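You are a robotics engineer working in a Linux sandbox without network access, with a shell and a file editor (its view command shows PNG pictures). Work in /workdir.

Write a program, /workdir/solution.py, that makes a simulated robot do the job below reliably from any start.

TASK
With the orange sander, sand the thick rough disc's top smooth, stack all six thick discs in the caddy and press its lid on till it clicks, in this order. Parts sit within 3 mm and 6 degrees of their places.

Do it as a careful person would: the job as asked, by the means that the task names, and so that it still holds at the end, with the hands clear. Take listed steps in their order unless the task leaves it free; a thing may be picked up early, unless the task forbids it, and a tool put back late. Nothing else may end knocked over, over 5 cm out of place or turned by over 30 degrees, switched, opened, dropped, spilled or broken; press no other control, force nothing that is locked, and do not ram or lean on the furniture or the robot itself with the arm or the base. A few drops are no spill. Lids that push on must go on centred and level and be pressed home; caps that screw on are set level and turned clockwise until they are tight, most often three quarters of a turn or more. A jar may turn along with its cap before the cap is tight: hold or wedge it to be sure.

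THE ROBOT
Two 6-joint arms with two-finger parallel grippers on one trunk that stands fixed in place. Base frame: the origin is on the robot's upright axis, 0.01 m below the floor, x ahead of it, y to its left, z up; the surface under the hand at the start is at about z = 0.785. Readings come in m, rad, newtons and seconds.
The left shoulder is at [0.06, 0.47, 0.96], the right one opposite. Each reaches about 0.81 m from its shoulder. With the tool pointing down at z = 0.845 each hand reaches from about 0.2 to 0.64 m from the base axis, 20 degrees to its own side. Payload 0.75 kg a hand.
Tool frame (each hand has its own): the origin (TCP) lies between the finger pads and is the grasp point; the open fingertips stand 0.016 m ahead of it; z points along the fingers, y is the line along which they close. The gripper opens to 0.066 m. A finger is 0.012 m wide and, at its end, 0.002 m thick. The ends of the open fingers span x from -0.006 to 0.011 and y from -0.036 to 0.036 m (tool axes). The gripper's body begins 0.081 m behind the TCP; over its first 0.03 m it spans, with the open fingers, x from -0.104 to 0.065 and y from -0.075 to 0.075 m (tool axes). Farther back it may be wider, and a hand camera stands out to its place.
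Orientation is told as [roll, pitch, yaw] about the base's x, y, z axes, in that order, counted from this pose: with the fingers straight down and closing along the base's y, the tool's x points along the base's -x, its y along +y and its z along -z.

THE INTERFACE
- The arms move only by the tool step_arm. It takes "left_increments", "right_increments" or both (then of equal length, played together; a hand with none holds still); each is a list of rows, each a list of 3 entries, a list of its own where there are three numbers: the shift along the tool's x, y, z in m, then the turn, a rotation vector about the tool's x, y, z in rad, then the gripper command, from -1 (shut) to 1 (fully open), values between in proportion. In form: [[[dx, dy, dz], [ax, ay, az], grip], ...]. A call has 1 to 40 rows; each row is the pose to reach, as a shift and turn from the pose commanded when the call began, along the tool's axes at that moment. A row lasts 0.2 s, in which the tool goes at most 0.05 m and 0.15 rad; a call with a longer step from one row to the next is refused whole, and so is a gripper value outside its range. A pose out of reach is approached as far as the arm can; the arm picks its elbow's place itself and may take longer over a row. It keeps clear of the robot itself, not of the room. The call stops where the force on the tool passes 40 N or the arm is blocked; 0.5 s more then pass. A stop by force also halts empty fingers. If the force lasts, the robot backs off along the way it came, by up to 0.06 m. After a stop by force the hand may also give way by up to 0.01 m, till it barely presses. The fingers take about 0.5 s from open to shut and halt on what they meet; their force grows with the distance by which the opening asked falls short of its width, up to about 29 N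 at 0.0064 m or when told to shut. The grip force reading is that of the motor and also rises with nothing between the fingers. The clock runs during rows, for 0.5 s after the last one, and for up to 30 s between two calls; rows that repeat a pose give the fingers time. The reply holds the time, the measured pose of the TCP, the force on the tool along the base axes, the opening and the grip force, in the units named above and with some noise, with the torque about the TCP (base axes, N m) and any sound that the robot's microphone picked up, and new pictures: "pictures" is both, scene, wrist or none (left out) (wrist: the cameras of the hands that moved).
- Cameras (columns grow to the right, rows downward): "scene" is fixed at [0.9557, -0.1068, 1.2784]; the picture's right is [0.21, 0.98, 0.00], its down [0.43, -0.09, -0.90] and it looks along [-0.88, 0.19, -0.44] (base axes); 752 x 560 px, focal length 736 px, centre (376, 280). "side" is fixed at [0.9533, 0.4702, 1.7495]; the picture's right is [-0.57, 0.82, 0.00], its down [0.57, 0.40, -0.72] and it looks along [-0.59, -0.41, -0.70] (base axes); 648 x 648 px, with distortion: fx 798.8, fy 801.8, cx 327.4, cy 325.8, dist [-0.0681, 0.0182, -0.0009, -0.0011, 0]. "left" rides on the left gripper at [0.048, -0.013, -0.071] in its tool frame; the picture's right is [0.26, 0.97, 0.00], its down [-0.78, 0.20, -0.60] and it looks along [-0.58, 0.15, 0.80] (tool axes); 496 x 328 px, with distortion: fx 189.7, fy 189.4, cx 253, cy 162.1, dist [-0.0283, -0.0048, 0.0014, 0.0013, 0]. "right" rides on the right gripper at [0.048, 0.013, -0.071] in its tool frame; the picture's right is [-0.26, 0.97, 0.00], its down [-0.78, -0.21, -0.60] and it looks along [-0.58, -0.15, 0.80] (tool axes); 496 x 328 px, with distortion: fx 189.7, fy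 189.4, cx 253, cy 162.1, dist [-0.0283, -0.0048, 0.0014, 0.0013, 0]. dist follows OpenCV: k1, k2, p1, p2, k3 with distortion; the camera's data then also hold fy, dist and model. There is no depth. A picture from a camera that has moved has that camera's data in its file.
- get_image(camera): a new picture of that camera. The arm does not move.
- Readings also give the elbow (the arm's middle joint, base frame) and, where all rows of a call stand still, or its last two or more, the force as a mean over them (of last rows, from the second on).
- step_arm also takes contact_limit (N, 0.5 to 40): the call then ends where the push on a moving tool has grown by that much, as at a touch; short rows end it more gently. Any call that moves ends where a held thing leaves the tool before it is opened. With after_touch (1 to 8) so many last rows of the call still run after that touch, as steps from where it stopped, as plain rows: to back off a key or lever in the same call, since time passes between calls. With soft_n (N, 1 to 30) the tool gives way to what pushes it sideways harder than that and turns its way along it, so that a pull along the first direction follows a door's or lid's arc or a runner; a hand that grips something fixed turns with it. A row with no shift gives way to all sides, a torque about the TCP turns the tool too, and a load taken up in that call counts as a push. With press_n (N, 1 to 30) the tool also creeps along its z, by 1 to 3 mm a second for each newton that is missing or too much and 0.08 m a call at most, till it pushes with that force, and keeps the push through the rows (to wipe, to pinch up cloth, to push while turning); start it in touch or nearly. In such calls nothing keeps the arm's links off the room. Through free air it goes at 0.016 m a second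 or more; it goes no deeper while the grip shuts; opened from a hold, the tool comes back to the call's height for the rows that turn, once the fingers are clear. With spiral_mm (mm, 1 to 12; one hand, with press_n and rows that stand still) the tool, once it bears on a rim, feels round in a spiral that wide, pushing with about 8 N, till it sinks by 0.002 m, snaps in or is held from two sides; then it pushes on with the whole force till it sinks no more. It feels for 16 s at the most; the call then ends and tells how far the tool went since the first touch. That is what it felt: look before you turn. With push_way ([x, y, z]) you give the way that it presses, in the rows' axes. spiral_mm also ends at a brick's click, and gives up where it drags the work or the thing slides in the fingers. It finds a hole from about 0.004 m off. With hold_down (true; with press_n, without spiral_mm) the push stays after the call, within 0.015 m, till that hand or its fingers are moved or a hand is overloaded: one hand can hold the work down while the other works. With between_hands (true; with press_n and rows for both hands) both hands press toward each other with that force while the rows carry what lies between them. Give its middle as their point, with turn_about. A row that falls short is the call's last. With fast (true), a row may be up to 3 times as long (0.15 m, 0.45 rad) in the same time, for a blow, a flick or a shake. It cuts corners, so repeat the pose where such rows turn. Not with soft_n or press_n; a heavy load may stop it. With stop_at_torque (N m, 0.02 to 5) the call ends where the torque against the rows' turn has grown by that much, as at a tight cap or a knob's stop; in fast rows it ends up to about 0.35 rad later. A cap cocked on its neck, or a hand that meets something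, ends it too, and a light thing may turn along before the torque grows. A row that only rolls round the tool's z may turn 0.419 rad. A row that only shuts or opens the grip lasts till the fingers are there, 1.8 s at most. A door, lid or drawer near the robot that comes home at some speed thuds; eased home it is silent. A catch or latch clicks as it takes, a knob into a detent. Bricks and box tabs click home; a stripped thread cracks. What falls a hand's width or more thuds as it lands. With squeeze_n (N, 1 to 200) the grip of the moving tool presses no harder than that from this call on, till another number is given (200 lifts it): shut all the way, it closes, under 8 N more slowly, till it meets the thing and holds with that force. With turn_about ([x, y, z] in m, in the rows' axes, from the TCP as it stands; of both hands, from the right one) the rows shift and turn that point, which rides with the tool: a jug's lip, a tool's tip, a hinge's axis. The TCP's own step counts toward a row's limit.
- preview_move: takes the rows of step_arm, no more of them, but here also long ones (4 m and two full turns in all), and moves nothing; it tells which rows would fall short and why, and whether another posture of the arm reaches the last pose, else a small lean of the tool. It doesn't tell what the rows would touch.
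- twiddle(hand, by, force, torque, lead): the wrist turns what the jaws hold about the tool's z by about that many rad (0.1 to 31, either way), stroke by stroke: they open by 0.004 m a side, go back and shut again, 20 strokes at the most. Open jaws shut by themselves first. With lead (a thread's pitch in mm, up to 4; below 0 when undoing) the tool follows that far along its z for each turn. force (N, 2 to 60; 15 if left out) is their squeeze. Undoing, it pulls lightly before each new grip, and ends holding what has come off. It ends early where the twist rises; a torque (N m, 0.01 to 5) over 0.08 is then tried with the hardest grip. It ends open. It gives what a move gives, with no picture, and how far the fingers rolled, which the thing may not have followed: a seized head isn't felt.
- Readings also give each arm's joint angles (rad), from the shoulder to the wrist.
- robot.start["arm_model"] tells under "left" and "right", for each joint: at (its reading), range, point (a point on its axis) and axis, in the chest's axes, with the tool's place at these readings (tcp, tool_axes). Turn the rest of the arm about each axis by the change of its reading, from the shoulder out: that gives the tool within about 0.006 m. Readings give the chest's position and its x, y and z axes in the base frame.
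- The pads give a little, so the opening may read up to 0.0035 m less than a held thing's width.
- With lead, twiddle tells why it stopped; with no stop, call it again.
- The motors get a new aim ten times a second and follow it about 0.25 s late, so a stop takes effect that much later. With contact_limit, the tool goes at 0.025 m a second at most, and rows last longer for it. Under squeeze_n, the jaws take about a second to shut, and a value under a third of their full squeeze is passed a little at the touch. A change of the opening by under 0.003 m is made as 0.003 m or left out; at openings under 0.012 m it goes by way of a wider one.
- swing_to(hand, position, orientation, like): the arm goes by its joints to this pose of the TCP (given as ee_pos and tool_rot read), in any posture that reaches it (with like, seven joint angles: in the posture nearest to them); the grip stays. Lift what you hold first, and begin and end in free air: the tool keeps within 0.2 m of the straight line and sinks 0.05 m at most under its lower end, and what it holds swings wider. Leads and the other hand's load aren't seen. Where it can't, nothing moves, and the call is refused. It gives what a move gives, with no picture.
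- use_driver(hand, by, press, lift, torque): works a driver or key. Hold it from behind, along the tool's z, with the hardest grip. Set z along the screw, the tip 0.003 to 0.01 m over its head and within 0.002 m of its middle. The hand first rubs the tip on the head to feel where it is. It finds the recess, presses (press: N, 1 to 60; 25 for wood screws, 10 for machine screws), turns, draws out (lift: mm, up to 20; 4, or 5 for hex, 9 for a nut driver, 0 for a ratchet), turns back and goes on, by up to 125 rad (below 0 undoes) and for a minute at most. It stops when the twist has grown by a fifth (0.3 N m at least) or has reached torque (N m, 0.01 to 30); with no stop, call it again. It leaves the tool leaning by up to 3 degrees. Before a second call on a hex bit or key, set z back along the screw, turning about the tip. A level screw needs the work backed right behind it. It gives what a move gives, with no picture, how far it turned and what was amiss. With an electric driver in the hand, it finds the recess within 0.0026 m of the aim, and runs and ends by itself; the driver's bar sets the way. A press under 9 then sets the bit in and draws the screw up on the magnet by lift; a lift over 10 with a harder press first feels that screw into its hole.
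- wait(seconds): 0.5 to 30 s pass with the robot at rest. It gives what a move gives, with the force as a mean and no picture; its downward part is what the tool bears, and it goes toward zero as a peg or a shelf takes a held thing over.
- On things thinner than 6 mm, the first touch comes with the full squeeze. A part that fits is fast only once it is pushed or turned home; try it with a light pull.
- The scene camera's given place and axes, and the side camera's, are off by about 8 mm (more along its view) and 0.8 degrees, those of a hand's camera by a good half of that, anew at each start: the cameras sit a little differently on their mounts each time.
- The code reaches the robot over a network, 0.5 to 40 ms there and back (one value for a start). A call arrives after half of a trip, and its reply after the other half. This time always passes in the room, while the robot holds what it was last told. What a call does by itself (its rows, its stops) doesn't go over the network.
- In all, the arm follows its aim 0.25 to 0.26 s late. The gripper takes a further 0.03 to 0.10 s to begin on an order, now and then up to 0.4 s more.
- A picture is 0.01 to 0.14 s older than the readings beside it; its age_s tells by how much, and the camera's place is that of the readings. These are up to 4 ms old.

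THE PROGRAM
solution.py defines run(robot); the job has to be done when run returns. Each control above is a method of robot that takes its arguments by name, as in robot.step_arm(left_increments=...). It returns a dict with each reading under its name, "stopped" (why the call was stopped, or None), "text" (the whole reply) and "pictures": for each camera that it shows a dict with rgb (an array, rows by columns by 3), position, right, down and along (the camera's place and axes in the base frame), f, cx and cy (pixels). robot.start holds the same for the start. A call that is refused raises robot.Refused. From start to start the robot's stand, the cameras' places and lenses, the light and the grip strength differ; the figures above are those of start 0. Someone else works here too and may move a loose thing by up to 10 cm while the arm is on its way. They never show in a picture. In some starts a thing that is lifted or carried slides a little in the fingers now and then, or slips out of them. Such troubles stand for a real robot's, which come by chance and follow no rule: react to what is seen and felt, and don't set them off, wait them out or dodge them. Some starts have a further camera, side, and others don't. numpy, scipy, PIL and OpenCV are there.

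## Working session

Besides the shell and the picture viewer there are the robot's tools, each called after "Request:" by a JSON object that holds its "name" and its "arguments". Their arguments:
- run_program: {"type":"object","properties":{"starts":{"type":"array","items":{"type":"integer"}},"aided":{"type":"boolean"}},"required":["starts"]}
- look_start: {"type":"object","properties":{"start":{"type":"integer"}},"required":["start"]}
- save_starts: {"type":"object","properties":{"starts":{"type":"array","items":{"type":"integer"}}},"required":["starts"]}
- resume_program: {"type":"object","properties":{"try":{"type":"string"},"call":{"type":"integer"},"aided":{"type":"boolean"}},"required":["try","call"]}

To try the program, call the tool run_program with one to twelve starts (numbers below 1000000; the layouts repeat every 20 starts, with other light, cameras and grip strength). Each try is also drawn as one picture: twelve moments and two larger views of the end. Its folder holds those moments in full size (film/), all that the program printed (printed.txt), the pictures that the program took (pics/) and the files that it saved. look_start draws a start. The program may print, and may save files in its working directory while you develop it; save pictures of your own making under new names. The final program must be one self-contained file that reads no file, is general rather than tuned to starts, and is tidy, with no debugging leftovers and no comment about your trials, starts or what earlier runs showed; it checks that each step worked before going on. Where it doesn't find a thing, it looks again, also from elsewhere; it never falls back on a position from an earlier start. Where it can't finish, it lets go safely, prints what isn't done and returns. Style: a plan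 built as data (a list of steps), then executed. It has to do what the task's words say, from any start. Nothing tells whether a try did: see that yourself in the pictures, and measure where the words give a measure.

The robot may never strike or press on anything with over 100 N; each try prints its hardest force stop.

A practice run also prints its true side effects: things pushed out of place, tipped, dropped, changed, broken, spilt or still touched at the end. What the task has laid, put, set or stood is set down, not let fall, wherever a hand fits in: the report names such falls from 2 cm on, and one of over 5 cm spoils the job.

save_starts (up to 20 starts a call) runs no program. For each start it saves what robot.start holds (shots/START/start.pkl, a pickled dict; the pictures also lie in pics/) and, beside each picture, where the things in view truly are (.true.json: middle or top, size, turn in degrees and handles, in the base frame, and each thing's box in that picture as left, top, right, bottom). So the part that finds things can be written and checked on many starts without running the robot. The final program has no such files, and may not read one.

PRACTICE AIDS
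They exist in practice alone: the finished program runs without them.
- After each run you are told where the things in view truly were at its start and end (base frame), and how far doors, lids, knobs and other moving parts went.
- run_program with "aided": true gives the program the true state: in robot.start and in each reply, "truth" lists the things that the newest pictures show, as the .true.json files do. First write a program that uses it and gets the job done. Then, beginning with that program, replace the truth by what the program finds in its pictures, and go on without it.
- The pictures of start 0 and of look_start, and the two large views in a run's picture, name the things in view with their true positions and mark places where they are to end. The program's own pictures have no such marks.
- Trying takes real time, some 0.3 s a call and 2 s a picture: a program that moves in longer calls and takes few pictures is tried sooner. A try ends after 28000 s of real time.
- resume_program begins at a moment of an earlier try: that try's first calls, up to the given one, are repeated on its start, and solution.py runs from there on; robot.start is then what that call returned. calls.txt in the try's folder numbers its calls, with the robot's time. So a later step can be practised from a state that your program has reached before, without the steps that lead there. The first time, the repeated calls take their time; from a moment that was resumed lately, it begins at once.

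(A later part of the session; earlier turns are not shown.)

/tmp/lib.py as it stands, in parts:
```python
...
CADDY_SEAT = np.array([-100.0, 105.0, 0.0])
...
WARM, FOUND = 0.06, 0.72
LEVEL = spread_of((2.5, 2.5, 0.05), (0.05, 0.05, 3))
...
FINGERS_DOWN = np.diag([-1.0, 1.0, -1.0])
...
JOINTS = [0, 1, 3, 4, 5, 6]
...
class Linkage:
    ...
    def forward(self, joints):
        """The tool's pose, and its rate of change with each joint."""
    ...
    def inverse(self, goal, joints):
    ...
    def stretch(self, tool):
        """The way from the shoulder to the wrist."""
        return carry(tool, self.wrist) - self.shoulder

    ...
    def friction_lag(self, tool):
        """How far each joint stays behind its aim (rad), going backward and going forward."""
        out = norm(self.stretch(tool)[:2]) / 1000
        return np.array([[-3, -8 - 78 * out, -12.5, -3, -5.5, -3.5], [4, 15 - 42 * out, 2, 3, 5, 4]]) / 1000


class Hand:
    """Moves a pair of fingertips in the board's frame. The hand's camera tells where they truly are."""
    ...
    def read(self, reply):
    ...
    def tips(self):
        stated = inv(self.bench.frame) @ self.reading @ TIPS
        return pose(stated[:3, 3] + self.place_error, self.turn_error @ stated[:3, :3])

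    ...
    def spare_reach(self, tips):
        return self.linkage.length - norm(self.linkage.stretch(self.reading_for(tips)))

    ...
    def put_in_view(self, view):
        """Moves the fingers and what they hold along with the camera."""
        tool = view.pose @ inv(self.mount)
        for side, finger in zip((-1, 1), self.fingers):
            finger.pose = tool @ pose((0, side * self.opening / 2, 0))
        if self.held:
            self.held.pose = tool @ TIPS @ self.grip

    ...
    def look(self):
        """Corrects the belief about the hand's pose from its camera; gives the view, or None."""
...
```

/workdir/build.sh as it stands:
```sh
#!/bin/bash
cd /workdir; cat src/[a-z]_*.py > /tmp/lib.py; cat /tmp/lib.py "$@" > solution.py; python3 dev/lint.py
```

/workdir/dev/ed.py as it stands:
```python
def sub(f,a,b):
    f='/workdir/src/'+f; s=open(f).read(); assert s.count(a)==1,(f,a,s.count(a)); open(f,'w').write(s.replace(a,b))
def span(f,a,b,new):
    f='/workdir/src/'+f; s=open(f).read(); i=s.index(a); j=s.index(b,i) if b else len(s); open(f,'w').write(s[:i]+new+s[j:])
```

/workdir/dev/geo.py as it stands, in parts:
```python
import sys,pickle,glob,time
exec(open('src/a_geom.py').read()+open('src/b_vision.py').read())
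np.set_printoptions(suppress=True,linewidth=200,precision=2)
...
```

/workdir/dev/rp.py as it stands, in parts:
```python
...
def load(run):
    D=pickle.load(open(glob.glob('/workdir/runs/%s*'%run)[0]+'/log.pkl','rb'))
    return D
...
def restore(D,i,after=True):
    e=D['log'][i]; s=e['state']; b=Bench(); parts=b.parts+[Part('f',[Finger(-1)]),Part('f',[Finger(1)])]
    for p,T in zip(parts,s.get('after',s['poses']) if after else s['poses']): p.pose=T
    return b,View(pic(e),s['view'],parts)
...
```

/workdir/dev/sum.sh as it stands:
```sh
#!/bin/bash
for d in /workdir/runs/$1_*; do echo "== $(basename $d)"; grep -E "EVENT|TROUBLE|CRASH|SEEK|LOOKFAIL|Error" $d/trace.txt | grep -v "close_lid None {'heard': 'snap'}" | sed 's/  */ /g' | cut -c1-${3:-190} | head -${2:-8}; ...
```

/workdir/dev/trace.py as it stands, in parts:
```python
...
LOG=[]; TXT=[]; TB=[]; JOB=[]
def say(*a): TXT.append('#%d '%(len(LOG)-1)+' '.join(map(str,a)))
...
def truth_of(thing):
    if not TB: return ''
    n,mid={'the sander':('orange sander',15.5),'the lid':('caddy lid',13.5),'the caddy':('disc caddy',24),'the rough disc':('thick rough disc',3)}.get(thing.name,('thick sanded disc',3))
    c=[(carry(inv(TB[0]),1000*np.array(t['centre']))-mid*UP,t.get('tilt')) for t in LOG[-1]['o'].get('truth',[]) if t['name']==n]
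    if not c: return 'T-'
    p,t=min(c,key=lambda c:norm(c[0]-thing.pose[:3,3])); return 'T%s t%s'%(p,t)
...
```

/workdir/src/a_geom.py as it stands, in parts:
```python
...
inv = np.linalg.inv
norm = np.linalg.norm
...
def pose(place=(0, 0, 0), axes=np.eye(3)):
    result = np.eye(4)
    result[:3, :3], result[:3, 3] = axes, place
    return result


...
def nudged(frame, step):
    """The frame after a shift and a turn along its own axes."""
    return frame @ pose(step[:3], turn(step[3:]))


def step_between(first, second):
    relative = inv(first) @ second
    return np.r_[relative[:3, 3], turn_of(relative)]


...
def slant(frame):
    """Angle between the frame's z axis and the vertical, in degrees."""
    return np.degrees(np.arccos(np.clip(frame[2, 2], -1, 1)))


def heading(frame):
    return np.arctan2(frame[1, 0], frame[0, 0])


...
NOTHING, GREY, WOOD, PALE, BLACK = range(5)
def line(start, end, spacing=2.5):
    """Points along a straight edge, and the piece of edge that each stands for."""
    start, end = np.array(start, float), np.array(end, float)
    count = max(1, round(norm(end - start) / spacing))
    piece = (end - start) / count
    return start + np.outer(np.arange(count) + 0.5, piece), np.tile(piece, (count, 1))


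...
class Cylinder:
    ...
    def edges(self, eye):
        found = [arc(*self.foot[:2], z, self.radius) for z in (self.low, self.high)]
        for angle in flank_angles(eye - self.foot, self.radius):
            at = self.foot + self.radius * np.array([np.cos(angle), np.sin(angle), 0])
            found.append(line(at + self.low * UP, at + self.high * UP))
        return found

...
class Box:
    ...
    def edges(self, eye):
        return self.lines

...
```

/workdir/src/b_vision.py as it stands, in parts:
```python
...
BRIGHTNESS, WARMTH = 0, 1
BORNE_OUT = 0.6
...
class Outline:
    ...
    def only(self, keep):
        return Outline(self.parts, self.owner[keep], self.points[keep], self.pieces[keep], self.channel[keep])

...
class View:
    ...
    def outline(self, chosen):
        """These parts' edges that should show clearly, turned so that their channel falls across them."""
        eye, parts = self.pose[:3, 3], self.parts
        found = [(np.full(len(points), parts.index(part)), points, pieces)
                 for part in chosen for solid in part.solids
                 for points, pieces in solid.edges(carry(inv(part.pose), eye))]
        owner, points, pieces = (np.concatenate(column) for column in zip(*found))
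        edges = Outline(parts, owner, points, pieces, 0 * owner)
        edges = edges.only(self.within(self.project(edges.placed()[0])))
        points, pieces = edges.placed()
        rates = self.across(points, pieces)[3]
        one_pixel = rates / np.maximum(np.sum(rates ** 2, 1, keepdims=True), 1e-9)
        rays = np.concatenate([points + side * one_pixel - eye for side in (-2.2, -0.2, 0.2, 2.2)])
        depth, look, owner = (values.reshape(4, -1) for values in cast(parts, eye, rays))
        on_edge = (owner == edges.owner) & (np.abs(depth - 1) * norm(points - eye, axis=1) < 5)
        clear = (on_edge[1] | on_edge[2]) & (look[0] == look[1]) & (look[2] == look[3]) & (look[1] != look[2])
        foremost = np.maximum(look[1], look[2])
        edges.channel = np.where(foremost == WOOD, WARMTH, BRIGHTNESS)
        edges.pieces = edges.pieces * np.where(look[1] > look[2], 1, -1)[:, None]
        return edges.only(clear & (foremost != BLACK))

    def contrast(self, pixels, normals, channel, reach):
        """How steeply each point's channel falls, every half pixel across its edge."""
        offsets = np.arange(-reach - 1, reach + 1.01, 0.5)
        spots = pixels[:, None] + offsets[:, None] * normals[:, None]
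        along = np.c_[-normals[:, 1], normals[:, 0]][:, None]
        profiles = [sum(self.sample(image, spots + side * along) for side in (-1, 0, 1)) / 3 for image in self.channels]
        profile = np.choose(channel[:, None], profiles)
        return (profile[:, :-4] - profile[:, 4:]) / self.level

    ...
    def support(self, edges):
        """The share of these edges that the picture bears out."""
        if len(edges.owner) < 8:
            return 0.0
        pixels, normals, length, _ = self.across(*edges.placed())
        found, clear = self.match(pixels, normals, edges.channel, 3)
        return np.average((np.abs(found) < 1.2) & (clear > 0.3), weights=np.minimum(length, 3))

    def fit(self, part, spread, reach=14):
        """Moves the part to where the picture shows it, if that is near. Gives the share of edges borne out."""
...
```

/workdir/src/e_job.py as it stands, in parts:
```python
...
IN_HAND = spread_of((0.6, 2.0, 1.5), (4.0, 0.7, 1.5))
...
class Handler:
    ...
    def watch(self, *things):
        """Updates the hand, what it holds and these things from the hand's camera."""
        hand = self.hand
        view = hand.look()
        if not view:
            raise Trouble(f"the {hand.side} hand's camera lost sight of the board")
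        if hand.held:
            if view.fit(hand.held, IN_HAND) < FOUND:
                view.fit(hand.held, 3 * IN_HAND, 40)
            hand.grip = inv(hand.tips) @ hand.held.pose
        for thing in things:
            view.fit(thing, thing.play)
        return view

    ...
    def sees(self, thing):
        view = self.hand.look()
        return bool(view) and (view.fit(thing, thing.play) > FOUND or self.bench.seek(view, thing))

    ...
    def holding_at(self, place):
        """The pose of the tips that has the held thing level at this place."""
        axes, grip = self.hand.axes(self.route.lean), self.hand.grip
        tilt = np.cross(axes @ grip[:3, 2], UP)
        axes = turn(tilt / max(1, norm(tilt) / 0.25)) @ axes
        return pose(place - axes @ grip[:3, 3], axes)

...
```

View /workdir/v/z.png

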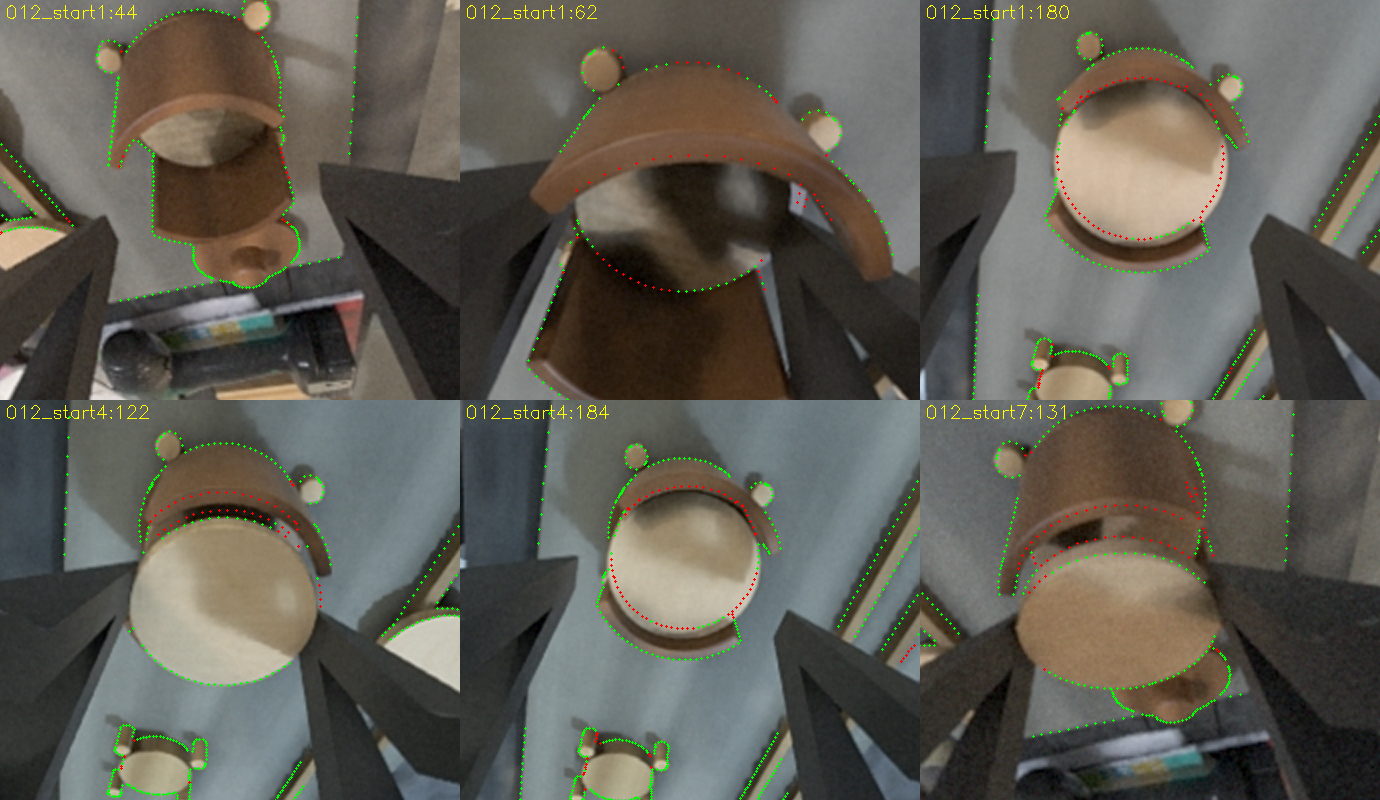

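```bash
cd /workdir/dev && cat > lag.py <<'E'
from rp import *
rows=[]
for run in sys.argv[1:]:
  for d in glob.glob('/workdir/runs/%s*'%run):
    D=load(d.split('/')[-1])
    class R: start=D['start']
    for side in('left','right'):
        h=Hand(R,side,None); aim=None
        for i,e in enumerate(D['log']):
            k=e['k']
            if k.get('hand')==side:
                aim=pose(1000*np.array(k['position']),Rotation.from_euler('xyz',k['orientation']).as_matrix()@FINGERS_DOWN); h.read(e['o'])
            elif side+'_increments' in k and aim is not None:
                q0=h.joints; A=[h.linkage.inverse(aim,q0)]
                for r in k[side+'_increments']:
                    a=nudged(aim,np.r_[1000*np.array(r[0]),r[1]]); A.append(h.linkage.inverse(a,A[-1]))
                aim=a; h.read(e['o'])
                if e['o']['stopped']: aim=None; continue
                rows.append(dict(run=d,i=i,side=side,tag=e['tag'],q0=q0,A=np.array(A),q=h.joints,J=h.linkage.forward(h.joints)[1],out=norm(h.linkage.stretch(h.reading)[:2])/1000,model=h.linkage.friction_lag(h.reading),raw=np.array(e['o'][side+'_joint angles'])[JOINTS]))
pickle.dump(rows,open('/tmp/lag.pkl','wb')); print(len(rows))
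E
python3 lag.py 008 012; python3 - <<'E'
import pickle,numpy as np,cv2
rows=[r for r in pickle.load(open('/tmp/lag.pkl','rb')) if r['tag'].endswith('move')]
im=np.full((900,1350,3),255,np.uint8)
for j in range(6):
    ox,oy=450*(j%3)+225,450*(j//3)+(100 if j==1 else 225); sc=7 if j==1 else 11
    cv2.line(im,(ox-220,oy),(ox+220,oy),(0,0,0)); cv2.line(im,(ox,oy-100),(ox,oy+200),(0,0,0)); cv2.putText(im,'j%d'%j,(ox-200,oy-80),0,.7,(0,0,0))
    for v in(-10,-5,5,10): cv2.line(im,(ox-220,oy-sc*v),(ox+220,oy-sc*v),(220,220,220))
    for r in rows:
        d=1000*(r['q'][j]-r['q0'][j]); lag=1000*(r['A'][-1,j]-r['q'][j])
        if 'travel' in r['tag']: continue
        c=np.clip((r['out']-.35)/.25,0,1)
        cv2.circle(im,(int(ox+40*np.arcsinh(d)),int(oy-sc*lag)),2,(int(255*(1-c)),0,int(255*c)),-1)
cv2.imwrite('/workdir/v/z.png',im)
E
```

```text
974
```

View /workdir/v/z.png

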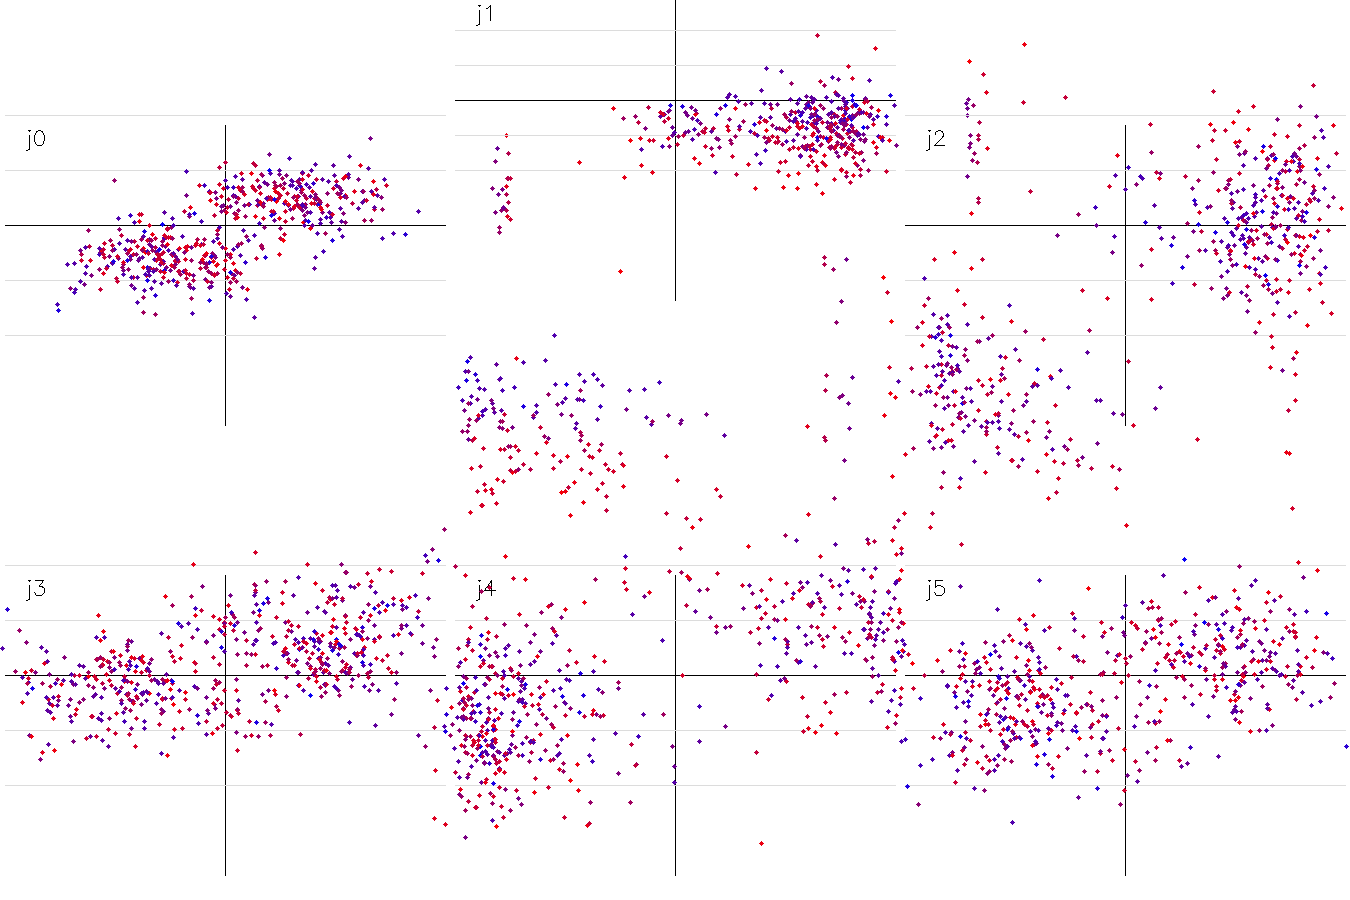

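```bash
cd /workdir/dev && python3 - <<'E'
from rp import *
rows=pickle.load(open('/tmp/lag.pkl','rb'))
for run in sorted({r['run'] for r in rows})[:3]:
  for side in('left','right'):
    R=[r for r in rows if r['run']==run and r['side']==side]
    d=1000*np.array([r['q']-r['raw'] for r in R]); p=np.array([r['J']@(r['q']-r['raw']) for r in R])*[1,1,1,1000,1000,1000]
    print(run[-10:],side,d.mean(0),d.std(0),'pose',p.mean(0),p.std(0))
D=load('012_start1')
for i in range(2,7):
    o=D['log'][i]['o']; print(o['right_tool_rot'],o['right_joint angles'],o['right_ee_pos'],o['pictures']['right']['along'],o['pictures']['right']['position'])
E
```

```text
008_start0 left [ 0.05 -1.28  1.1  -0.05  0.08 -0.01] [0.79 0.81 1.07 1.03 1.23 1.08] pose [-0.17  0.19  0.29 -0.03 -0.09 -0.09] [0.3  0.27 0.32 1.12 1.07 1.14]
008_start0 right [ 0.67 -0.06 -1.09  0.04  0.95  0.56] [0.66 1.15 2.08 0.79 1.45 1.05] pose [-0.23  0.25  0.3   0.14 -0.09  0.1 ] [0.29 0.23 0.35 1.07 0.99 1.15]
012_start1 left [ 0.44 -0.8   0.87  0.05 -0.25  0.26] [0.74 0.84 1.19 0.86 1.28 0.93] pose [-0.27 -0.04  0.15 -0.18 -0.08 -0.15] [0.3  0.29 0.33 1.09 0.99 1.1 ]
012_start1 right [ 0.62 -0.72  1.25 -0.05 -0.5   0.59] [0.65 0.88 1.59 0.94 1.35 1.11] pose [-0.38  0.03 -0.   -0.07  0.05  0.02] [0.33 0.28 0.39 1.06 0.91 0.95]
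012_start2 left [ 0.27  0.32  0.28  0.08 -0.65  0.35] [0.75 0.78 1.09 0.92 1.07 1.16] pose [-0.1  -0.1  -0.23 -0.05  0.02  0.15] [0.28 0.32 0.35 0.98 0.97 1.11]
012_start2 right [-0.15 -1.2   2.16  0.23 -1.31 -0.29] [0.8  1.03 1.49 0.88 1.38 1.08] pose [-0.14 -0.19  0.02  0.39 -0.1  -0.04] [0.37 0.25 0.35 0.81 1.09 1.04]Traceback (most recent call last):
  File "<stdin>", line 10, in <module>
KeyError: 'right_tool_rot'
```

```bash
cd /workdir/dev && python3 - <<'E'
from ed import *
sub('b_vision.py','''        return edges.only(clear & (foremost != BLACK))''','''        pale_behind = np.any((look[1:3] == PALE) & ~on_edge[1:3], 0)
        return edges.only(clear & (foremost != BLACK) & ~pale_behind)''')
sub('b_vision.py','''        return (profile[:, :-4] - profile[:, 4:]) / self.level''','''        light = 0.3 * self.level + 0.35 * (profiles[BRIGHTNESS][:, :-4] + profiles[BRIGHTNESS][:, 4:])
        return (profile[:, :-4] - profile[:, 4:]) / light''')
sub('e_job.py','''            if view.fit(hand.held, IN_HAND) < FOUND:
                view.fit(hand.held, 3 * IN_HAND, 40)
            hand.grip = inv(hand.tips) @ hand.held.pose
''','''            support = view.support(view.outline([hand.held]))
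            for spread, reach in ((0.25 * IN_HAND, 6), (IN_HAND, 16), (3 * IN_HAND, 45)):
                if support < 0.8:
                    better = view.fit(hand.held, spread, reach)
                    if better > max(FOUND, support + 0.15):
                        hand.grip, support = inv(hand.tips) @ hand.held.pose, better
                    hand.put_in_view(view)
''')
sub('e_job.py','''view.fit(thing, thing.play) > FOUND or''','''view.fit(thing, thing.play) > BORNE_OUT or''')
sub('e_job.py','''        axes, grip = self.hand.axes(self.route.lean), self.hand.grip
''','''        twist = 0.0 if self.hand.held is self.bench.sander else heading(self.bench.caddy.pose)
        axes, grip = self.hand.axes(self.route.lean, twist), self.hand.grip
''')
E
cat >> trace.py <<'E'
_follow=Hand.follow
def _fo(self,path,*a,**k):
    r=_follow(self,path,*a,**k); LOG[-1]['miss']=(self.side,self.tips[:3,3]-path[-1][:3,3],self.spare_reach(path[-1]),len(path)); return r
Hand.follow=_fo
_watch=Handler.watch
def _w(self,*a):
    g=self.hand.grip; v=_watch(self,*a); h=self.hand
    if h.held:
        d=step_between(g,h.grip)*[1,1,1,57,57,57]
        say('     held',h.held.pose[:3,3],'slant %.0f'%slant(h.held.pose),truth_of(h.held),('SLID %s'%d if abs(d).max()>2 else 'adj %s'%d if d.any() and abs(d).max()>.01 else ''))
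    LOG[-1]['state']['after']=[p.pose for p in v.parts]
    return v
Handler.watch=_w
_sees=Handler.sees
def _se(self,*a):
    r=_sees(self,*a)
    if 'state' in LOG[-1]: LOG[-1]['state']['after']=[p.pose for p in self.bench.parts+self.hand.fingers]
    return r
Handler.sees=_se
E
sed -i 's/LOOKFAIL|Error/LOOKFAIL|Error|SLID/' sum.sh; cd ..; ./build.sh dev/trace.py; cd dev; python3 - <<'E'
from rp import *
import collections
S=collections.defaultdict(list)
for run in ['008','012_start1','012_start2','012_start4','012_start7']:
    D=load(run)
    for i,e in enumerate(D['log']):
        if 'state' not in e: continue
        b,v=restore(D,i,False)
        if i%3==0: S['scene'].append(v.support(v.outline([p for p in b.parts if p.name!=e['state']['held']])))
        if e['tag']=='stack/let_go/rise/move':
            d=max([d for d in b.discs if norm(d.pose[:2,3]-CADDY_SEAT[:2])<5],key=lambda d:d.pose[2,3]); S['lvl%d'%round(d.pose[2,3])].append(v.fit(d,LEVEL))
for k,v in S.items(): print(k,np.percentile(v,[0,5,25,50]) if len(v)>15 else np.array(v))
E
```

```text
scene [0.7  0.84 0.9  0.93]
lvl5 [0.9  0.98 0.96 1.   0.96 1.  ]
lvl11 [0.93 1.   1.   0.84 0.98]
lvl17 [1. 1. 1. 1.]
lvl23 [1. 1. 1. 1.]
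lvl29 [0.94 0.84 0.85 0.95]
lvl35 [0.78 0.83 0.96 0.78 0.91 0.77 0.71]
```

Request:
{"name": "run_program", "arguments": {"starts": [7,10,11,18,3,13], "aided": true}}

```text
start 7: the program ran to its end; ended at 279 s after 149 calls; force stops 0; side effects: none; picture: runs/013_start7/film.png
truly, at the start (base frame, m): orange sander middle [0.382, -0.237, 0.813], turned -91.0 degrees; thick rough disc middle [0.385, -0.097, 0.813], turned -91.0 degrees; thick sanded disc middle [0.489, 0.095, 0.809], turned -91.0 degrees; thick sanded disc middle [0.487, 0.015, 0.809], turned -54.0 degrees; thick sanded disc middle [0.486, -0.065, 0.809], turned -17.0 degrees; thick sanded disc middle [0.484, -0.145, 0.809], turned 20.0 degrees; thick sanded disc middle [0.482, -0.224, 0.809], turned 57.0 degrees; caddy lid middle [0.39, 0.138, 0.811], turned -91.0 degrees; disc caddy middle [0.388, 0.043, 0.822], turned -91.0 degrees; sanding board middle [0.428, -0.063, 0.796], turned -91.0 degrees; drill battery middle [0.348, 0.319, 0.815], turned -91.0 degrees; cordless drill middle [0.441, 0.287, 0.819], turned -91.0 degrees; wooden blank middle [0.576, -0.204, 0.781], turned -71.0 degrees; drill direction switch middle [0.483, 0.293, 0.82], slid to 0.003 (shut -0.003, open 0.003); wooden blank middle [0.525, -0.395, 0.834], turned 8.0 degrees; white tape strip middle [0.524, -0.425, 0.861], turned -23.0 degrees
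truly, at the end (base frame, m): orange sander middle [0.382, -0.238, 0.813], turned -91.0 degrees; thick rough disc middle [0.389, 0.042, 0.805], turned -78.0 degrees; thick sanded disc middle [0.388, 0.043, 0.835], turned -89.0 degrees; thick sanded disc middle [0.388, 0.043, 0.829], turned -21.0 degrees; thick sanded disc middle [0.388, 0.042, 0.823], turned -14.0 degrees; thick sanded disc middle [0.389, 0.042, 0.817], turned 24.0 degrees; thick sanded disc middle [0.387, 0.043, 0.811], turned 58.0 degrees; caddy lid middle [0.388, 0.042, 0.853], turned -88.0 degrees; drill battery middle [0.348, 0.319, 0.815], turned -91.0 degrees; wooden key fob middle [0.492, -0.449, 0.844], turned -74.0 degrees; black cash book cover middle [0.417, 0.344, 0.787], turned to -0.0 degrees (shut 0.0, open 175.0); white tape strip middle [0.524, -0.425, 0.861], turned -23.0 degrees; black cash book middle [0.417, 0.343, 0.784], turned -91.0 degrees; narrow-taped wooden blank middle [0.527, -0.433, 0.857], turned -89.0 degrees; drill trigger middle [0.471, 0.315, 0.816], slid to -0.0 (shut 0.0, open 0.008); cordless drill middle [0.441, 0.287, 0.819], turned -91.0 degrees
truly, parts that move: drill direction switch slides from -3 (shut) to 3 (open) mm: 3 at the start, 3 to 3 on the way, 3 at the end; black cash book cover turns from 0 (shut) to 175 (open) degrees: -0 at the start, -0 to -0 on the way, -0 at the end; drill trigger slides from 0 (shut) to 8 (open) mm: -0 at the start, -0 to -0 on the way, -0 at the end; drill speed slider slides from 0 (shut) to 10 (open) mm: 0 at the start, 0 to 0 on the way, 0 at the end
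Done.

start 10: the program ran to its end; ended at 373 s after 196 calls; force stops 0; side effects: none; picture: runs/013_start10/film.png
truly, at the start (base frame, m): orange sander middle [0.44, -0.229, 0.807], turned -86.0 degrees; thick rough disc middle [0.429, -0.089, 0.806], turned -86.0 degrees; thick sanded disc middle [0.514, 0.113, 0.802], turned -86.0 degrees; thick sanded disc middle [0.52, 0.033, 0.802], turned -49.0 degrees; thick sanded disc middle [0.526, -0.047, 0.802], turned -12.0 degrees; thick sanded disc middle [0.532, -0.127, 0.802], turned 25.0 degrees; thick sanded disc middle [0.538, -0.206, 0.802], turned 62.0 degrees; caddy lid middle [0.411, 0.145, 0.805], turned -86.0 degrees; disc caddy middle [0.418, 0.05, 0.815], turned -86.0 degrees; sanding board middle [0.468, -0.051, 0.79], turned -86.0 degrees; drill battery middle [0.351, 0.322, 0.809], turned -86.0 degrees; cordless drill middle [0.447, 0.298, 0.812], turned -86.0 degrees; drill direction switch middle [0.489, 0.308, 0.813], slid to 0.003 (shut -0.003, open 0.003); drill trigger middle [0.474, 0.329, 0.81], slid to -0.0 (shut 0.0, open 0.008); black cash book cover middle [0.418, 0.353, 0.781], turned to -0.0 degrees (shut 0.0, open 175.0); black cash book middle [0.418, 0.352, 0.778], turned -85.0 degrees
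truly, at the end (base frame, m): orange sander middle [0.44, -0.229, 0.807], turned -86.0 degrees; thick rough disc middle [0.418, 0.051, 0.799], turned -87.0 degrees; thick sanded disc middle [0.418, 0.051, 0.829], turned -82.0 degrees; thick sanded disc middle [0.419, 0.05, 0.823], turned -73.0 degrees; thick sanded disc middle [0.418, 0.05, 0.817], turned -4.0 degrees; thick sanded disc middle [0.418, 0.05, 0.811], turned 28.0 degrees; thick sanded disc middle [0.417, 0.05, 0.805], turned 65.0 degrees; caddy lid middle [0.418, 0.05, 0.847], turned -81.0 degrees; drill battery middle [0.351, 0.322, 0.809], turned -86.0 degrees; black cash book cover middle [0.418, 0.353, 0.781], turned to -0.0 degrees (shut 0.0, open 175.0); black cash book middle [0.418, 0.352, 0.778], turned -85.0 degrees; drill trigger middle [0.474, 0.329, 0.81], slid to -0.0 (shut 0.0, open 0.008); cordless drill middle [0.447, 0.298, 0.812], turned -86.0 degrees; scrap backing board middle [0.416, 0.506, 0.782], turned -2.0 degrees; drill direction switch middle [0.489, 0.308, 0.813], slid to 0.003 (shut -0.003, open 0.003); chuck sleeve middle [0.526, 0.381, 0.811], turned to 0.0 degrees (shut 0.0, open 180.0)
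truly, parts that move: drill direction switch slides from -3 (shut) to 3 (open) mm: 3 at the start, 3 to 3 on the way, 3 at the end; drill trigger slides from 0 (shut) to 8 (open) mm: -0 at the start, -0 to -0 on the way, -0 at the end; black cash book cover turns from 0 (shut) to 175 (open) degrees: -0 at the start, -0 to -0 on the way, -0 at the end; chuck sleeve turns from 0 (shut) to 180 (open) degrees: 0 at the start, 0 to 0 on the way, 0 at the end; drill speed slider slides from 0 (shut) to 10 (open) mm: 0 at the start, 0 to 0 on the way, 0 at the end
Done.

start 11: the program ran to its end; ended at 332 s after 174 calls; force stops 0; side effects: none; picture: runs/013_start11/film.png
truly, at the start (base frame, m): orange sander middle [0.386, -0.156, 0.803], turned -86.0 degrees; thick rough disc middle [0.377, -0.016, 0.803], turned -86.0 degrees; thick sanded disc middle [0.464, 0.185, 0.799], turned -86.0 degrees; thick sanded disc middle [0.469, 0.105, 0.799], turned -49.0 degrees; thick sanded disc middle [0.474, 0.025, 0.799], turned -12.0 degrees; thick sanded disc middle [0.479, -0.055, 0.799], turned 25.0 degrees; thick sanded disc middle [0.484, -0.134, 0.799], turned 62.0 degrees; caddy lid middle [0.362, 0.219, 0.801], turned -86.0 degrees; disc caddy middle [0.368, 0.124, 0.812], turned -86.0 degrees; cordless drill middle [0.4, 0.371, 0.809], turned -86.0 degrees; drill trigger middle [0.427, 0.402, 0.807], slid to -0.0 (shut 0.0, open 0.008); drill speed slider middle [0.503, 0.382, 0.808], slid to 0.0 (shut 0.0, open 0.01); drill battery middle [0.304, 0.396, 0.806], turned -86.0 degrees; small tape roll middle [0.54, 0.3, 0.779], turned -86.0 degrees; drill torque collar middle [0.476, 0.422, 0.807], turned to 288.0 degrees (shut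 0.0, open 288.0); stapled order booklet middle [0.456, 0.399, 0.771], turned -80.0 degrees
truly, at the end (base frame, m): orange sander middle [0.385, -0.157, 0.803], turned -86.0 degrees; thick rough disc middle [0.367, 0.124, 0.796], turned -82.0 degrees; thick sanded disc middle [0.367, 0.124, 0.826], turned -88.0 degrees; thick sanded disc middle [0.366, 0.123, 0.82], turned -48.0 degrees; thick sanded disc middle [0.367, 0.124, 0.814], turned -11.0 degrees; thick sanded disc middle [0.366, 0.123, 0.808], turned 23.0 degrees; thick sanded disc middle [0.367, 0.123, 0.802], turned 64.0 degrees; caddy lid middle [0.367, 0.124, 0.844], turned -85.0 degrees; drill battery middle [0.304, 0.396, 0.806], turned -86.0 degrees; cordless drill middle [0.4, 0.371, 0.809], turned -86.0 degrees; black cash book cover middle [0.371, 0.427, 0.777], turned to -0.0 degrees (shut 0.0, open 175.0); black cash book middle [0.371, 0.425, 0.774], turned -86.0 degrees; drill torque collar middle [0.476, 0.422, 0.807], turned to 288.0 degrees (shut 0.0, open 288.0); chuck sleeve middle [0.479, 0.453, 0.807], turned to 0.0 degrees (shut 0.0, open 180.0); patterned exercise book cover middle [0.447, 0.427, 0.781], turned to -0.0 degrees (shut 0.0, open 175.0); patterned exercise book middle [0.447, 0.426, 0.779], turned -83.0 degrees
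truly, parts that move: drill trigger slides from 0 (shut) to 8 (open) mm: -0 at the start, -0 to -0 on the way, -0 at the end; drill speed slider slides from 0 (shut) to 10 (open) mm: 0 at the start, 0 to 0 on the way, 0 at the end; drill torque collar turns from 0 (shut) to 288 (open) degrees: 288 at the start, 288 to 288 on the way, 288 at the end; black cash book cover turns from 0 (shut) to 175 (open) degrees: -0 at the start, -0 to -0 on the way, -0 at the end; chuck sleeve turns from 0 (shut) to 180 (open) degrees: 0 at the start, 0 to 0 on the way, 0 at the end; patterned exercise book cover turns from 0 (shut) to 175 (open) degrees: -0 at the start, -0 to -0 on the way, -0 at the end
Done.

start 18: the program ran to its end; ended at 320 s after 163 calls; force stops 0; side effects: none; picture: runs/013_start18/film.png
truly, at the start (base frame, m): orange sander middle [0.361, -0.182, 0.816], turned -94.0 degrees; thick rough disc middle [0.371, -0.043, 0.816], turned -94.0 degrees; thick sanded disc middle [0.485, 0.144, 0.812], turned -94.0 degrees; thick sanded disc middle [0.479, 0.065, 0.812], turned -57.0 degrees; thick sanded disc middle [0.473, -0.015, 0.812], turned -20.0 degrees; thick sanded disc middle [0.467, -0.095, 0.812], turned 17.0 degrees; thick sanded disc middle [0.462, -0.175, 0.812], turned 54.0 degrees; caddy lid middle [0.388, 0.192, 0.814], turned -94.0 degrees; disc caddy middle [0.381, 0.097, 0.825], turned -94.0 degrees; cordless drill middle [0.446, 0.338, 0.822], turned -94.0 degrees; drill battery middle [0.355, 0.375, 0.819], turned -94.0 degrees; drill direction switch middle [0.489, 0.342, 0.823], slid to 0.003 (shut -0.003, open 0.003); drill trigger middle [0.478, 0.364, 0.82], slid to -0.0 (shut 0.0, open 0.008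); drill speed slider middle [0.55, 0.334, 0.821], slid to 0.0 (shut 0.0, open 0.01); sanding board middle [0.415, -0.011, 0.8], turned -94.0 degrees; black cash book cover middle [0.426, 0.396, 0.79], turned to -0.0 degrees (shut 0.0, open 175.0)
truly, at the end (base frame, m): orange sander middle [0.362, -0.182, 0.816], turned -94.0 degrees; thick rough disc middle [0.382, 0.097, 0.809], turned -99.0 degrees; thick sanded disc middle [0.381, 0.097, 0.839], turned -91.0 degrees; thick sanded disc middle [0.381, 0.096, 0.833], turned -54.0 degrees; thick sanded disc middle [0.381, 0.096, 0.827], turned -49.0 degrees; thick sanded disc middle [0.381, 0.097, 0.821], turned 17.0 degrees; thick sanded disc middle [0.382, 0.097, 0.815], turned 55.0 degrees; caddy lid middle [0.381, 0.096, 0.857], turned -91.0 degrees; drill battery middle [0.355, 0.375, 0.819], turned -94.0 degrees; wooden key fob middle [0.46, -0.399, 0.848], turned -77.0 degrees; white tape strip middle [0.493, -0.378, 0.864], turned -26.0 degrees; narrow-taped wooden blank middle [0.496, -0.385, 0.86], turned -92.0 degrees; shrink-wrapped fob pack middle [0.453, -0.399, 0.815], turned -92.0 degrees; wooden blank middle [0.501, -0.397, 0.854], turned -54.0 degrees; wooden blank middle [0.511, -0.392, 0.855], turned -21.0 degrees; cordless drill middle [0.446, 0.338, 0.822], turned -94.0 degrees
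truly, parts that move: drill direction switch slides from -3 (shut) to 3 (open) mm: 3 at the start, 3 to 3 on the way, 3 at the end; drill trigger slides from 0 (shut) to 8 (open) mm: -0 at the start, -0 to -0 on the way, -0 at the end; drill speed slider slides from 0 (shut) to 10 (open) mm: 0 at the start, 0 to 0 on the way, 0 at the end; black cash book cover turns from 0 (shut) to 175 (open) degrees: -0 at the start, -0 to -0 on the way, -0 at the end
Done.

start 3: the program ran to its end; ended at 280 s after 146 calls; force stops 0; side effects: none; picture: runs/013_start3/film.png
truly, at the start (base frame, m): orange sander middle [0.357, -0.216, 0.811], turned -95.0 degrees; thick rough disc middle [0.37, -0.076, 0.811], turned -95.0 degrees; thick sanded disc middle [0.488, 0.108, 0.807], turned -95.0 degrees; thick sanded disc middle [0.481, 0.029, 0.807], turned -58.0 degrees; thick sanded disc middle [0.473, -0.051, 0.807], turned -21.0 degrees; thick sanded disc middle [0.466, -0.131, 0.807], turned 16.0 degrees; thick sanded disc middle [0.458, -0.21, 0.807], turned 53.0 degrees; caddy lid middle [0.393, 0.158, 0.809], turned -95.0 degrees; disc caddy middle [0.384, 0.063, 0.82], turned -95.0 degrees; drill battery middle [0.364, 0.342, 0.813], turned -95.0 degrees; cordless drill middle [0.454, 0.303, 0.817], turned -95.0 degrees; drill direction switch middle [0.497, 0.305, 0.818], slid to 0.003 (shut -0.003, open 0.003); drill trigger middle [0.486, 0.328, 0.815], slid to -0.0 (shut 0.0, open 0.008); sanding board middle [0.416, -0.045, 0.794], turned -95.0 degrees; black cash book cover middle [0.435, 0.362, 0.785], turned to -0.0 degrees (shut 0.0, open 175.0); black cash book middle [0.435, 0.36, 0.782], turned -95.0 degrees
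truly, at the end (base frame, m): orange sander middle [0.357, -0.218, 0.811], turned -96.0 degrees; thick rough disc middle [0.382, 0.061, 0.804], turned -89.0 degrees; thick sanded disc middle [0.382, 0.061, 0.833], turned -100.0 degrees; thick sanded disc middle [0.382, 0.061, 0.827], turned -62.0 degrees; thick sanded disc middle [0.382, 0.061, 0.821], turned -25.0 degrees; thick sanded disc middle [0.382, 0.061, 0.815], turned 12.0 degrees; thick sanded disc middle [0.382, 0.061, 0.809], turned 51.0 degrees; caddy lid middle [0.382, 0.061, 0.851], turned -96.0 degrees; drill battery middle [0.364, 0.342, 0.813], turned -95.0 degrees; wooden key fob middle [0.451, -0.434, 0.842], turned -78.0 degrees; white tape strip middle [0.485, -0.414, 0.859], turned -27.0 degrees; narrow-taped wooden blank middle [0.488, -0.422, 0.855], turned -93.0 degrees; wooden blank middle [0.493, -0.434, 0.849], turned -55.0 degrees; shrink-wrapped fob pack middle [0.445, -0.434, 0.81], turned -93.0 degrees; wooden blank middle [0.502, -0.428, 0.85], turned -22.0 degrees; wooden blank middle [0.476, -0.383, 0.823], turned 91.0 degrees
truly, parts that move: drill direction switch slides from -3 (shut) to 3 (open) mm: 3 at the start, 3 to 3 on the way, 3 at the end; drill trigger slides from 0 (shut) to 8 (open) mm: -0 at the start, -0 to -0 on the way, -0 at the end; black cash book cover turns from 0 (shut) to 175 (open) degrees: -0 at the start, -0 to -0 on the way, -0 at the end; drill speed slider slides from 0 (shut) to 10 (open) mm: 0 at the start, 0 to 0 on the way, 0 at the end
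Done.

start 13: the program ran to its end; ended at 310 s after 171 calls; force stops 0; side effects: none; picture: runs/013_start13/film.png
truly, at the start (base frame, m): orange sander middle [0.374, -0.189, 0.806], turned -86.0 degrees; thick rough disc middle [0.364, -0.05, 0.806], turned -86.0 degrees; thick sanded disc middle [0.451, 0.152, 0.802], turned -86.0 degrees; thick sanded disc middle [0.456, 0.072, 0.802], turned -49.0 degrees; thick sanded disc middle [0.462, -0.008, 0.802], turned -12.0 degrees; thick sanded disc middle [0.467, -0.088, 0.802], turned 25.0 degrees; thick sanded disc middle [0.473, -0.168, 0.802], turned 62.0 degrees; caddy lid middle [0.348, 0.185, 0.804], turned -86.0 degrees; disc caddy middle [0.355, 0.09, 0.815], turned -86.0 degrees; sanding board middle [0.404, -0.012, 0.79], turned -86.0 degrees; cordless drill middle [0.386, 0.338, 0.812], turned -86.0 degrees; drill battery middle [0.29, 0.362, 0.809], turned -86.0 degrees; drill direction switch middle [0.428, 0.347, 0.813], slid to 0.003 (shut -0.003, open 0.003); drill trigger middle [0.413, 0.368, 0.81], slid to -0.0 (shut 0.0, open 0.008); sanded wooden disc middle [0.549, 0.066, 0.781], turned -86.0 degrees; sanded wooden disc middle [0.555, 0.085, 0.777], turned -86.0 degrees
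truly, at the end (base frame, m): orange sander middle [0.374, -0.188, 0.806], turned -86.0 degrees; thick rough disc middle [0.354, 0.09, 0.799], turned -82.0 degrees; thick sanded disc middle [0.355, 0.09, 0.829], turned -87.0 degrees; thick sanded disc middle [0.355, 0.09, 0.823], turned -51.0 degrees; thick sanded disc middle [0.354, 0.09, 0.817], turned -14.0 degrees; thick sanded disc middle [0.355, 0.091, 0.811], turned 23.0 degrees; thick sanded disc middle [0.354, 0.09, 0.805], turned 60.0 degrees; caddy lid middle [0.355, 0.09, 0.847], turned -88.0 degrees; drill battery middle [0.29, 0.362, 0.809], turned -86.0 degrees; drill trigger middle [0.413, 0.368, 0.81], slid to -0.0 (shut 0.0, open 0.008); cordless drill middle [0.386, 0.338, 0.812], turned -86.0 degrees; drill direction switch middle [0.428, 0.347, 0.813], slid to 0.003 (shut -0.003, open 0.003); black cash book cover middle [0.357, 0.393, 0.78], turned to -0.0 degrees (shut 0.0, open 175.0); black cash book middle [0.357, 0.391, 0.777], turned -85.0 degrees; drill torque collar middle [0.462, 0.389, 0.81], turned to 288.0 degrees (shut 0.0, open 288.0); chuck sleeve middle [0.465, 0.419, 0.81], turned to 0.0 degrees (shut 0.0, open 180.0)
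truly, parts that move: drill direction switch slides from -3 (shut) to 3 (open) mm: 3 at the start, 3 to 3 on the way, 3 at the end; drill trigger slides from 0 (shut) to 8 (open) mm: -0 at the start, -0 to -0 on the way, -0 at the end; black cash book cover turns from 0 (shut) to 175 (open) degrees: -0 at the start, -0 to -0 on the way, -0 at the end; drill torque collar turns from 0 (shut) to 288 (open) degrees: 288 at the start, 288 to 288 on the way, 288 at the end; chuck sleeve turns from 0 (shut) to 180 (open) degrees: 0 at the start, 0 to 0 on the way, 0 at the end
Done.
```

```bash
cd /workdir && dev/sum.sh 013
```

```text
== 013_start10
#86 held [-99.5 104.9 47.5] slant 3 T[-99.4 105.6 49.0] t1 SLID [ 0.2 -0.6 -1.1 -2.7 0.3 -0.0]
#116 held [-99.1 108.0 46.5] slant 5 T[-98.3 106.5 48.0] t0 SLID [-0.5 1.1 -0.8 -5.2 -0.4 -0.0]
#120 held [-99.6 101.6 37.3] slant 2 T[-100.6 102.6 40.0] t5 SLID [ 1.0 -3.1 -1.4 -1.2 0.6 -0.1]
#121 held [-100.7 103.8 25.5] slant 6 T[-101.4 105.7 27.0] t6 SLID [-0.1 0.2 0.4 5.7 -0.1 0.0]
#150 held [-99.4 107.8 47.9] slant 6 T[-99.3 106.5 49.0] t0 SLID [-0.4 1.1 -1.0 -5.4 -0.4 -0.0]
#152 held [-99.7 104.6 37.7] slant 4 T[-99.4 104.6 39.0] t5 SLID [ 0.6 -1.8 0.1 4.9 0.4 -0.0]
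== 013_start11
#7 SEEK the sander True [ -87.1 -117.6 2.1] slant 4 T[ -86.5 -117.0 -0.5] t0 0.2s
#111 held [-100.8 105.0 60.1] slant 3 T[-100.7 104.3 60.0] t0 SLID [-0.1 0.7 -0.3 -3.4 -0.2 0.0]
#127 held [-99.4 104.0 43.2] slant 2 T[-98.7 104.2 44.0] t0 SLID [-0.3 -0.5 -0.9 -2.4 -0.8 -0.1]
#147 held [-100.3 107.6 55.8] slant 5 T[-99.5 107.2 57.0] t1 SLID [-0.4 0.3 -0.7 -4.8 -0.3 -0.0]
== 013_start13
#24 held [ -97.2 -176.9 56.6] slant 1 T[ -97.2 -176.8 56.5] t1 SLID [-0.0 -0.0 -4.1 -0.7 0.1 -0.1]
#60 held [-100.9 99.1 50.6] slant 5 T[-100.0 102.1 51.0] t1 SLID [ 0.3 2.5 0.1 -5.5 -0.1 -0.0]
#125 held [-101.1 107.8 49.1] slant 4 T[-100.6 108.2 50.0] t1 SLID [-0.2 0.1 -1.3 -4.6 -0.1 0.0]
#130 held [-99.5 104.3 32.3] slant 4 T[-99.8 105.1 33.0] t5 SLID [ 0.5 -1.2 0.0 4.0 0.2 0.0]
#140 held [-99.0 106.3 55.7] slant 5 T[-98.7 107.0 57.0] t1 SLID [-0.3 0.3 -0.8 -4.5 -0.3 -0.0]
#147 held [-100.1 105.4 39.6] slant 4 T[-100.7 107.2 40.0] t5 SLID [ 0.5 -1.0 0.3 3.8 0.3 0.0]
== 013_start18
#7 SEEK the sander True [ -61.0 -144.7 -0.5] slant 1 T[ -59.9 -145.5 -0.5] t0 0.1s
#72 held [-99.6 105.4 47.0] slant 3 T[-99.0 104.4 47.0] t1 SLID [-0.1 1.5 0.7 -2.9 0.4 0.1]
#75 held [-100.2 105.5 46.4] slant 5 T[-100.0 105.3 47.0] t2 SLID [-0.3 -0.7 -1.6 -4.9 0.2 -0.0]
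#77 held [-99.4 104.2 36.6] slant 6 T[-99.0 104.4 38.0] t6 SLID [ 0.5 -1.4 -0.1 5.8 -0.1 0.0]
#105 held [-99.2 107.4 48.2] slant 4 T[-99.2 107.3 49.0] t0 SLID [-0.3 0.7 -0.2 -3.9 -0.3 -0.0]
#107 held [-100.9 104.2 36.0] slant 4 T[-101.0 104.2 37.0] t4 SLID [ 0.3 -1.3 -0.5 4.0 0.1 -0.0]
#128 held [-102.3 109.7 49.1] slant 4 T[-101.2 108.2 49.0] t1 SLID [-0.7 2.2 0.1 -4.4 -0.4 -0.0]
#132 held [-99.4 104.8 41.1] slant 4 T[-99.0 104.4 41.0] t5 SLID [ 0.5 -2.4 -0.3 4.1 0.2 -0.0]
== 013_start3
#54 held [-101.3 100.2 48.3] slant 4 T[-102.1 100.9 48.0] t1 SLID [ 0.2 2.8 0.4 -4.7 -0.1 0.0]
#59 held [-98.4 105.6 32.4] slant 6 T[-99.5 105.1 32.0] t6 SLID [-0.1 -1.5 0.8 -5.7 -0.0 -0.0]
#115 held [-97.1 108.7 53.3] slant 2 T[-98.6 106.2 53.0] t1 SLID [ 0.1 0.7 0.6 -2.6 -0.1 -0.0]
== 013_start7
#120 held [-98.2 107.3 53.3] slant 5 T[-97.9 105.7 53.0] t0 SLID [-0.4 1.7 -0.0 -4.9 -0.2 -0.0]
#123 held [-99.5 104.7 39.6] slant 3 T[-99.9 104.6 39.0] t5 SLID [-0.0 -1.2 -0.0 2.5 -0.0 0.0]
```

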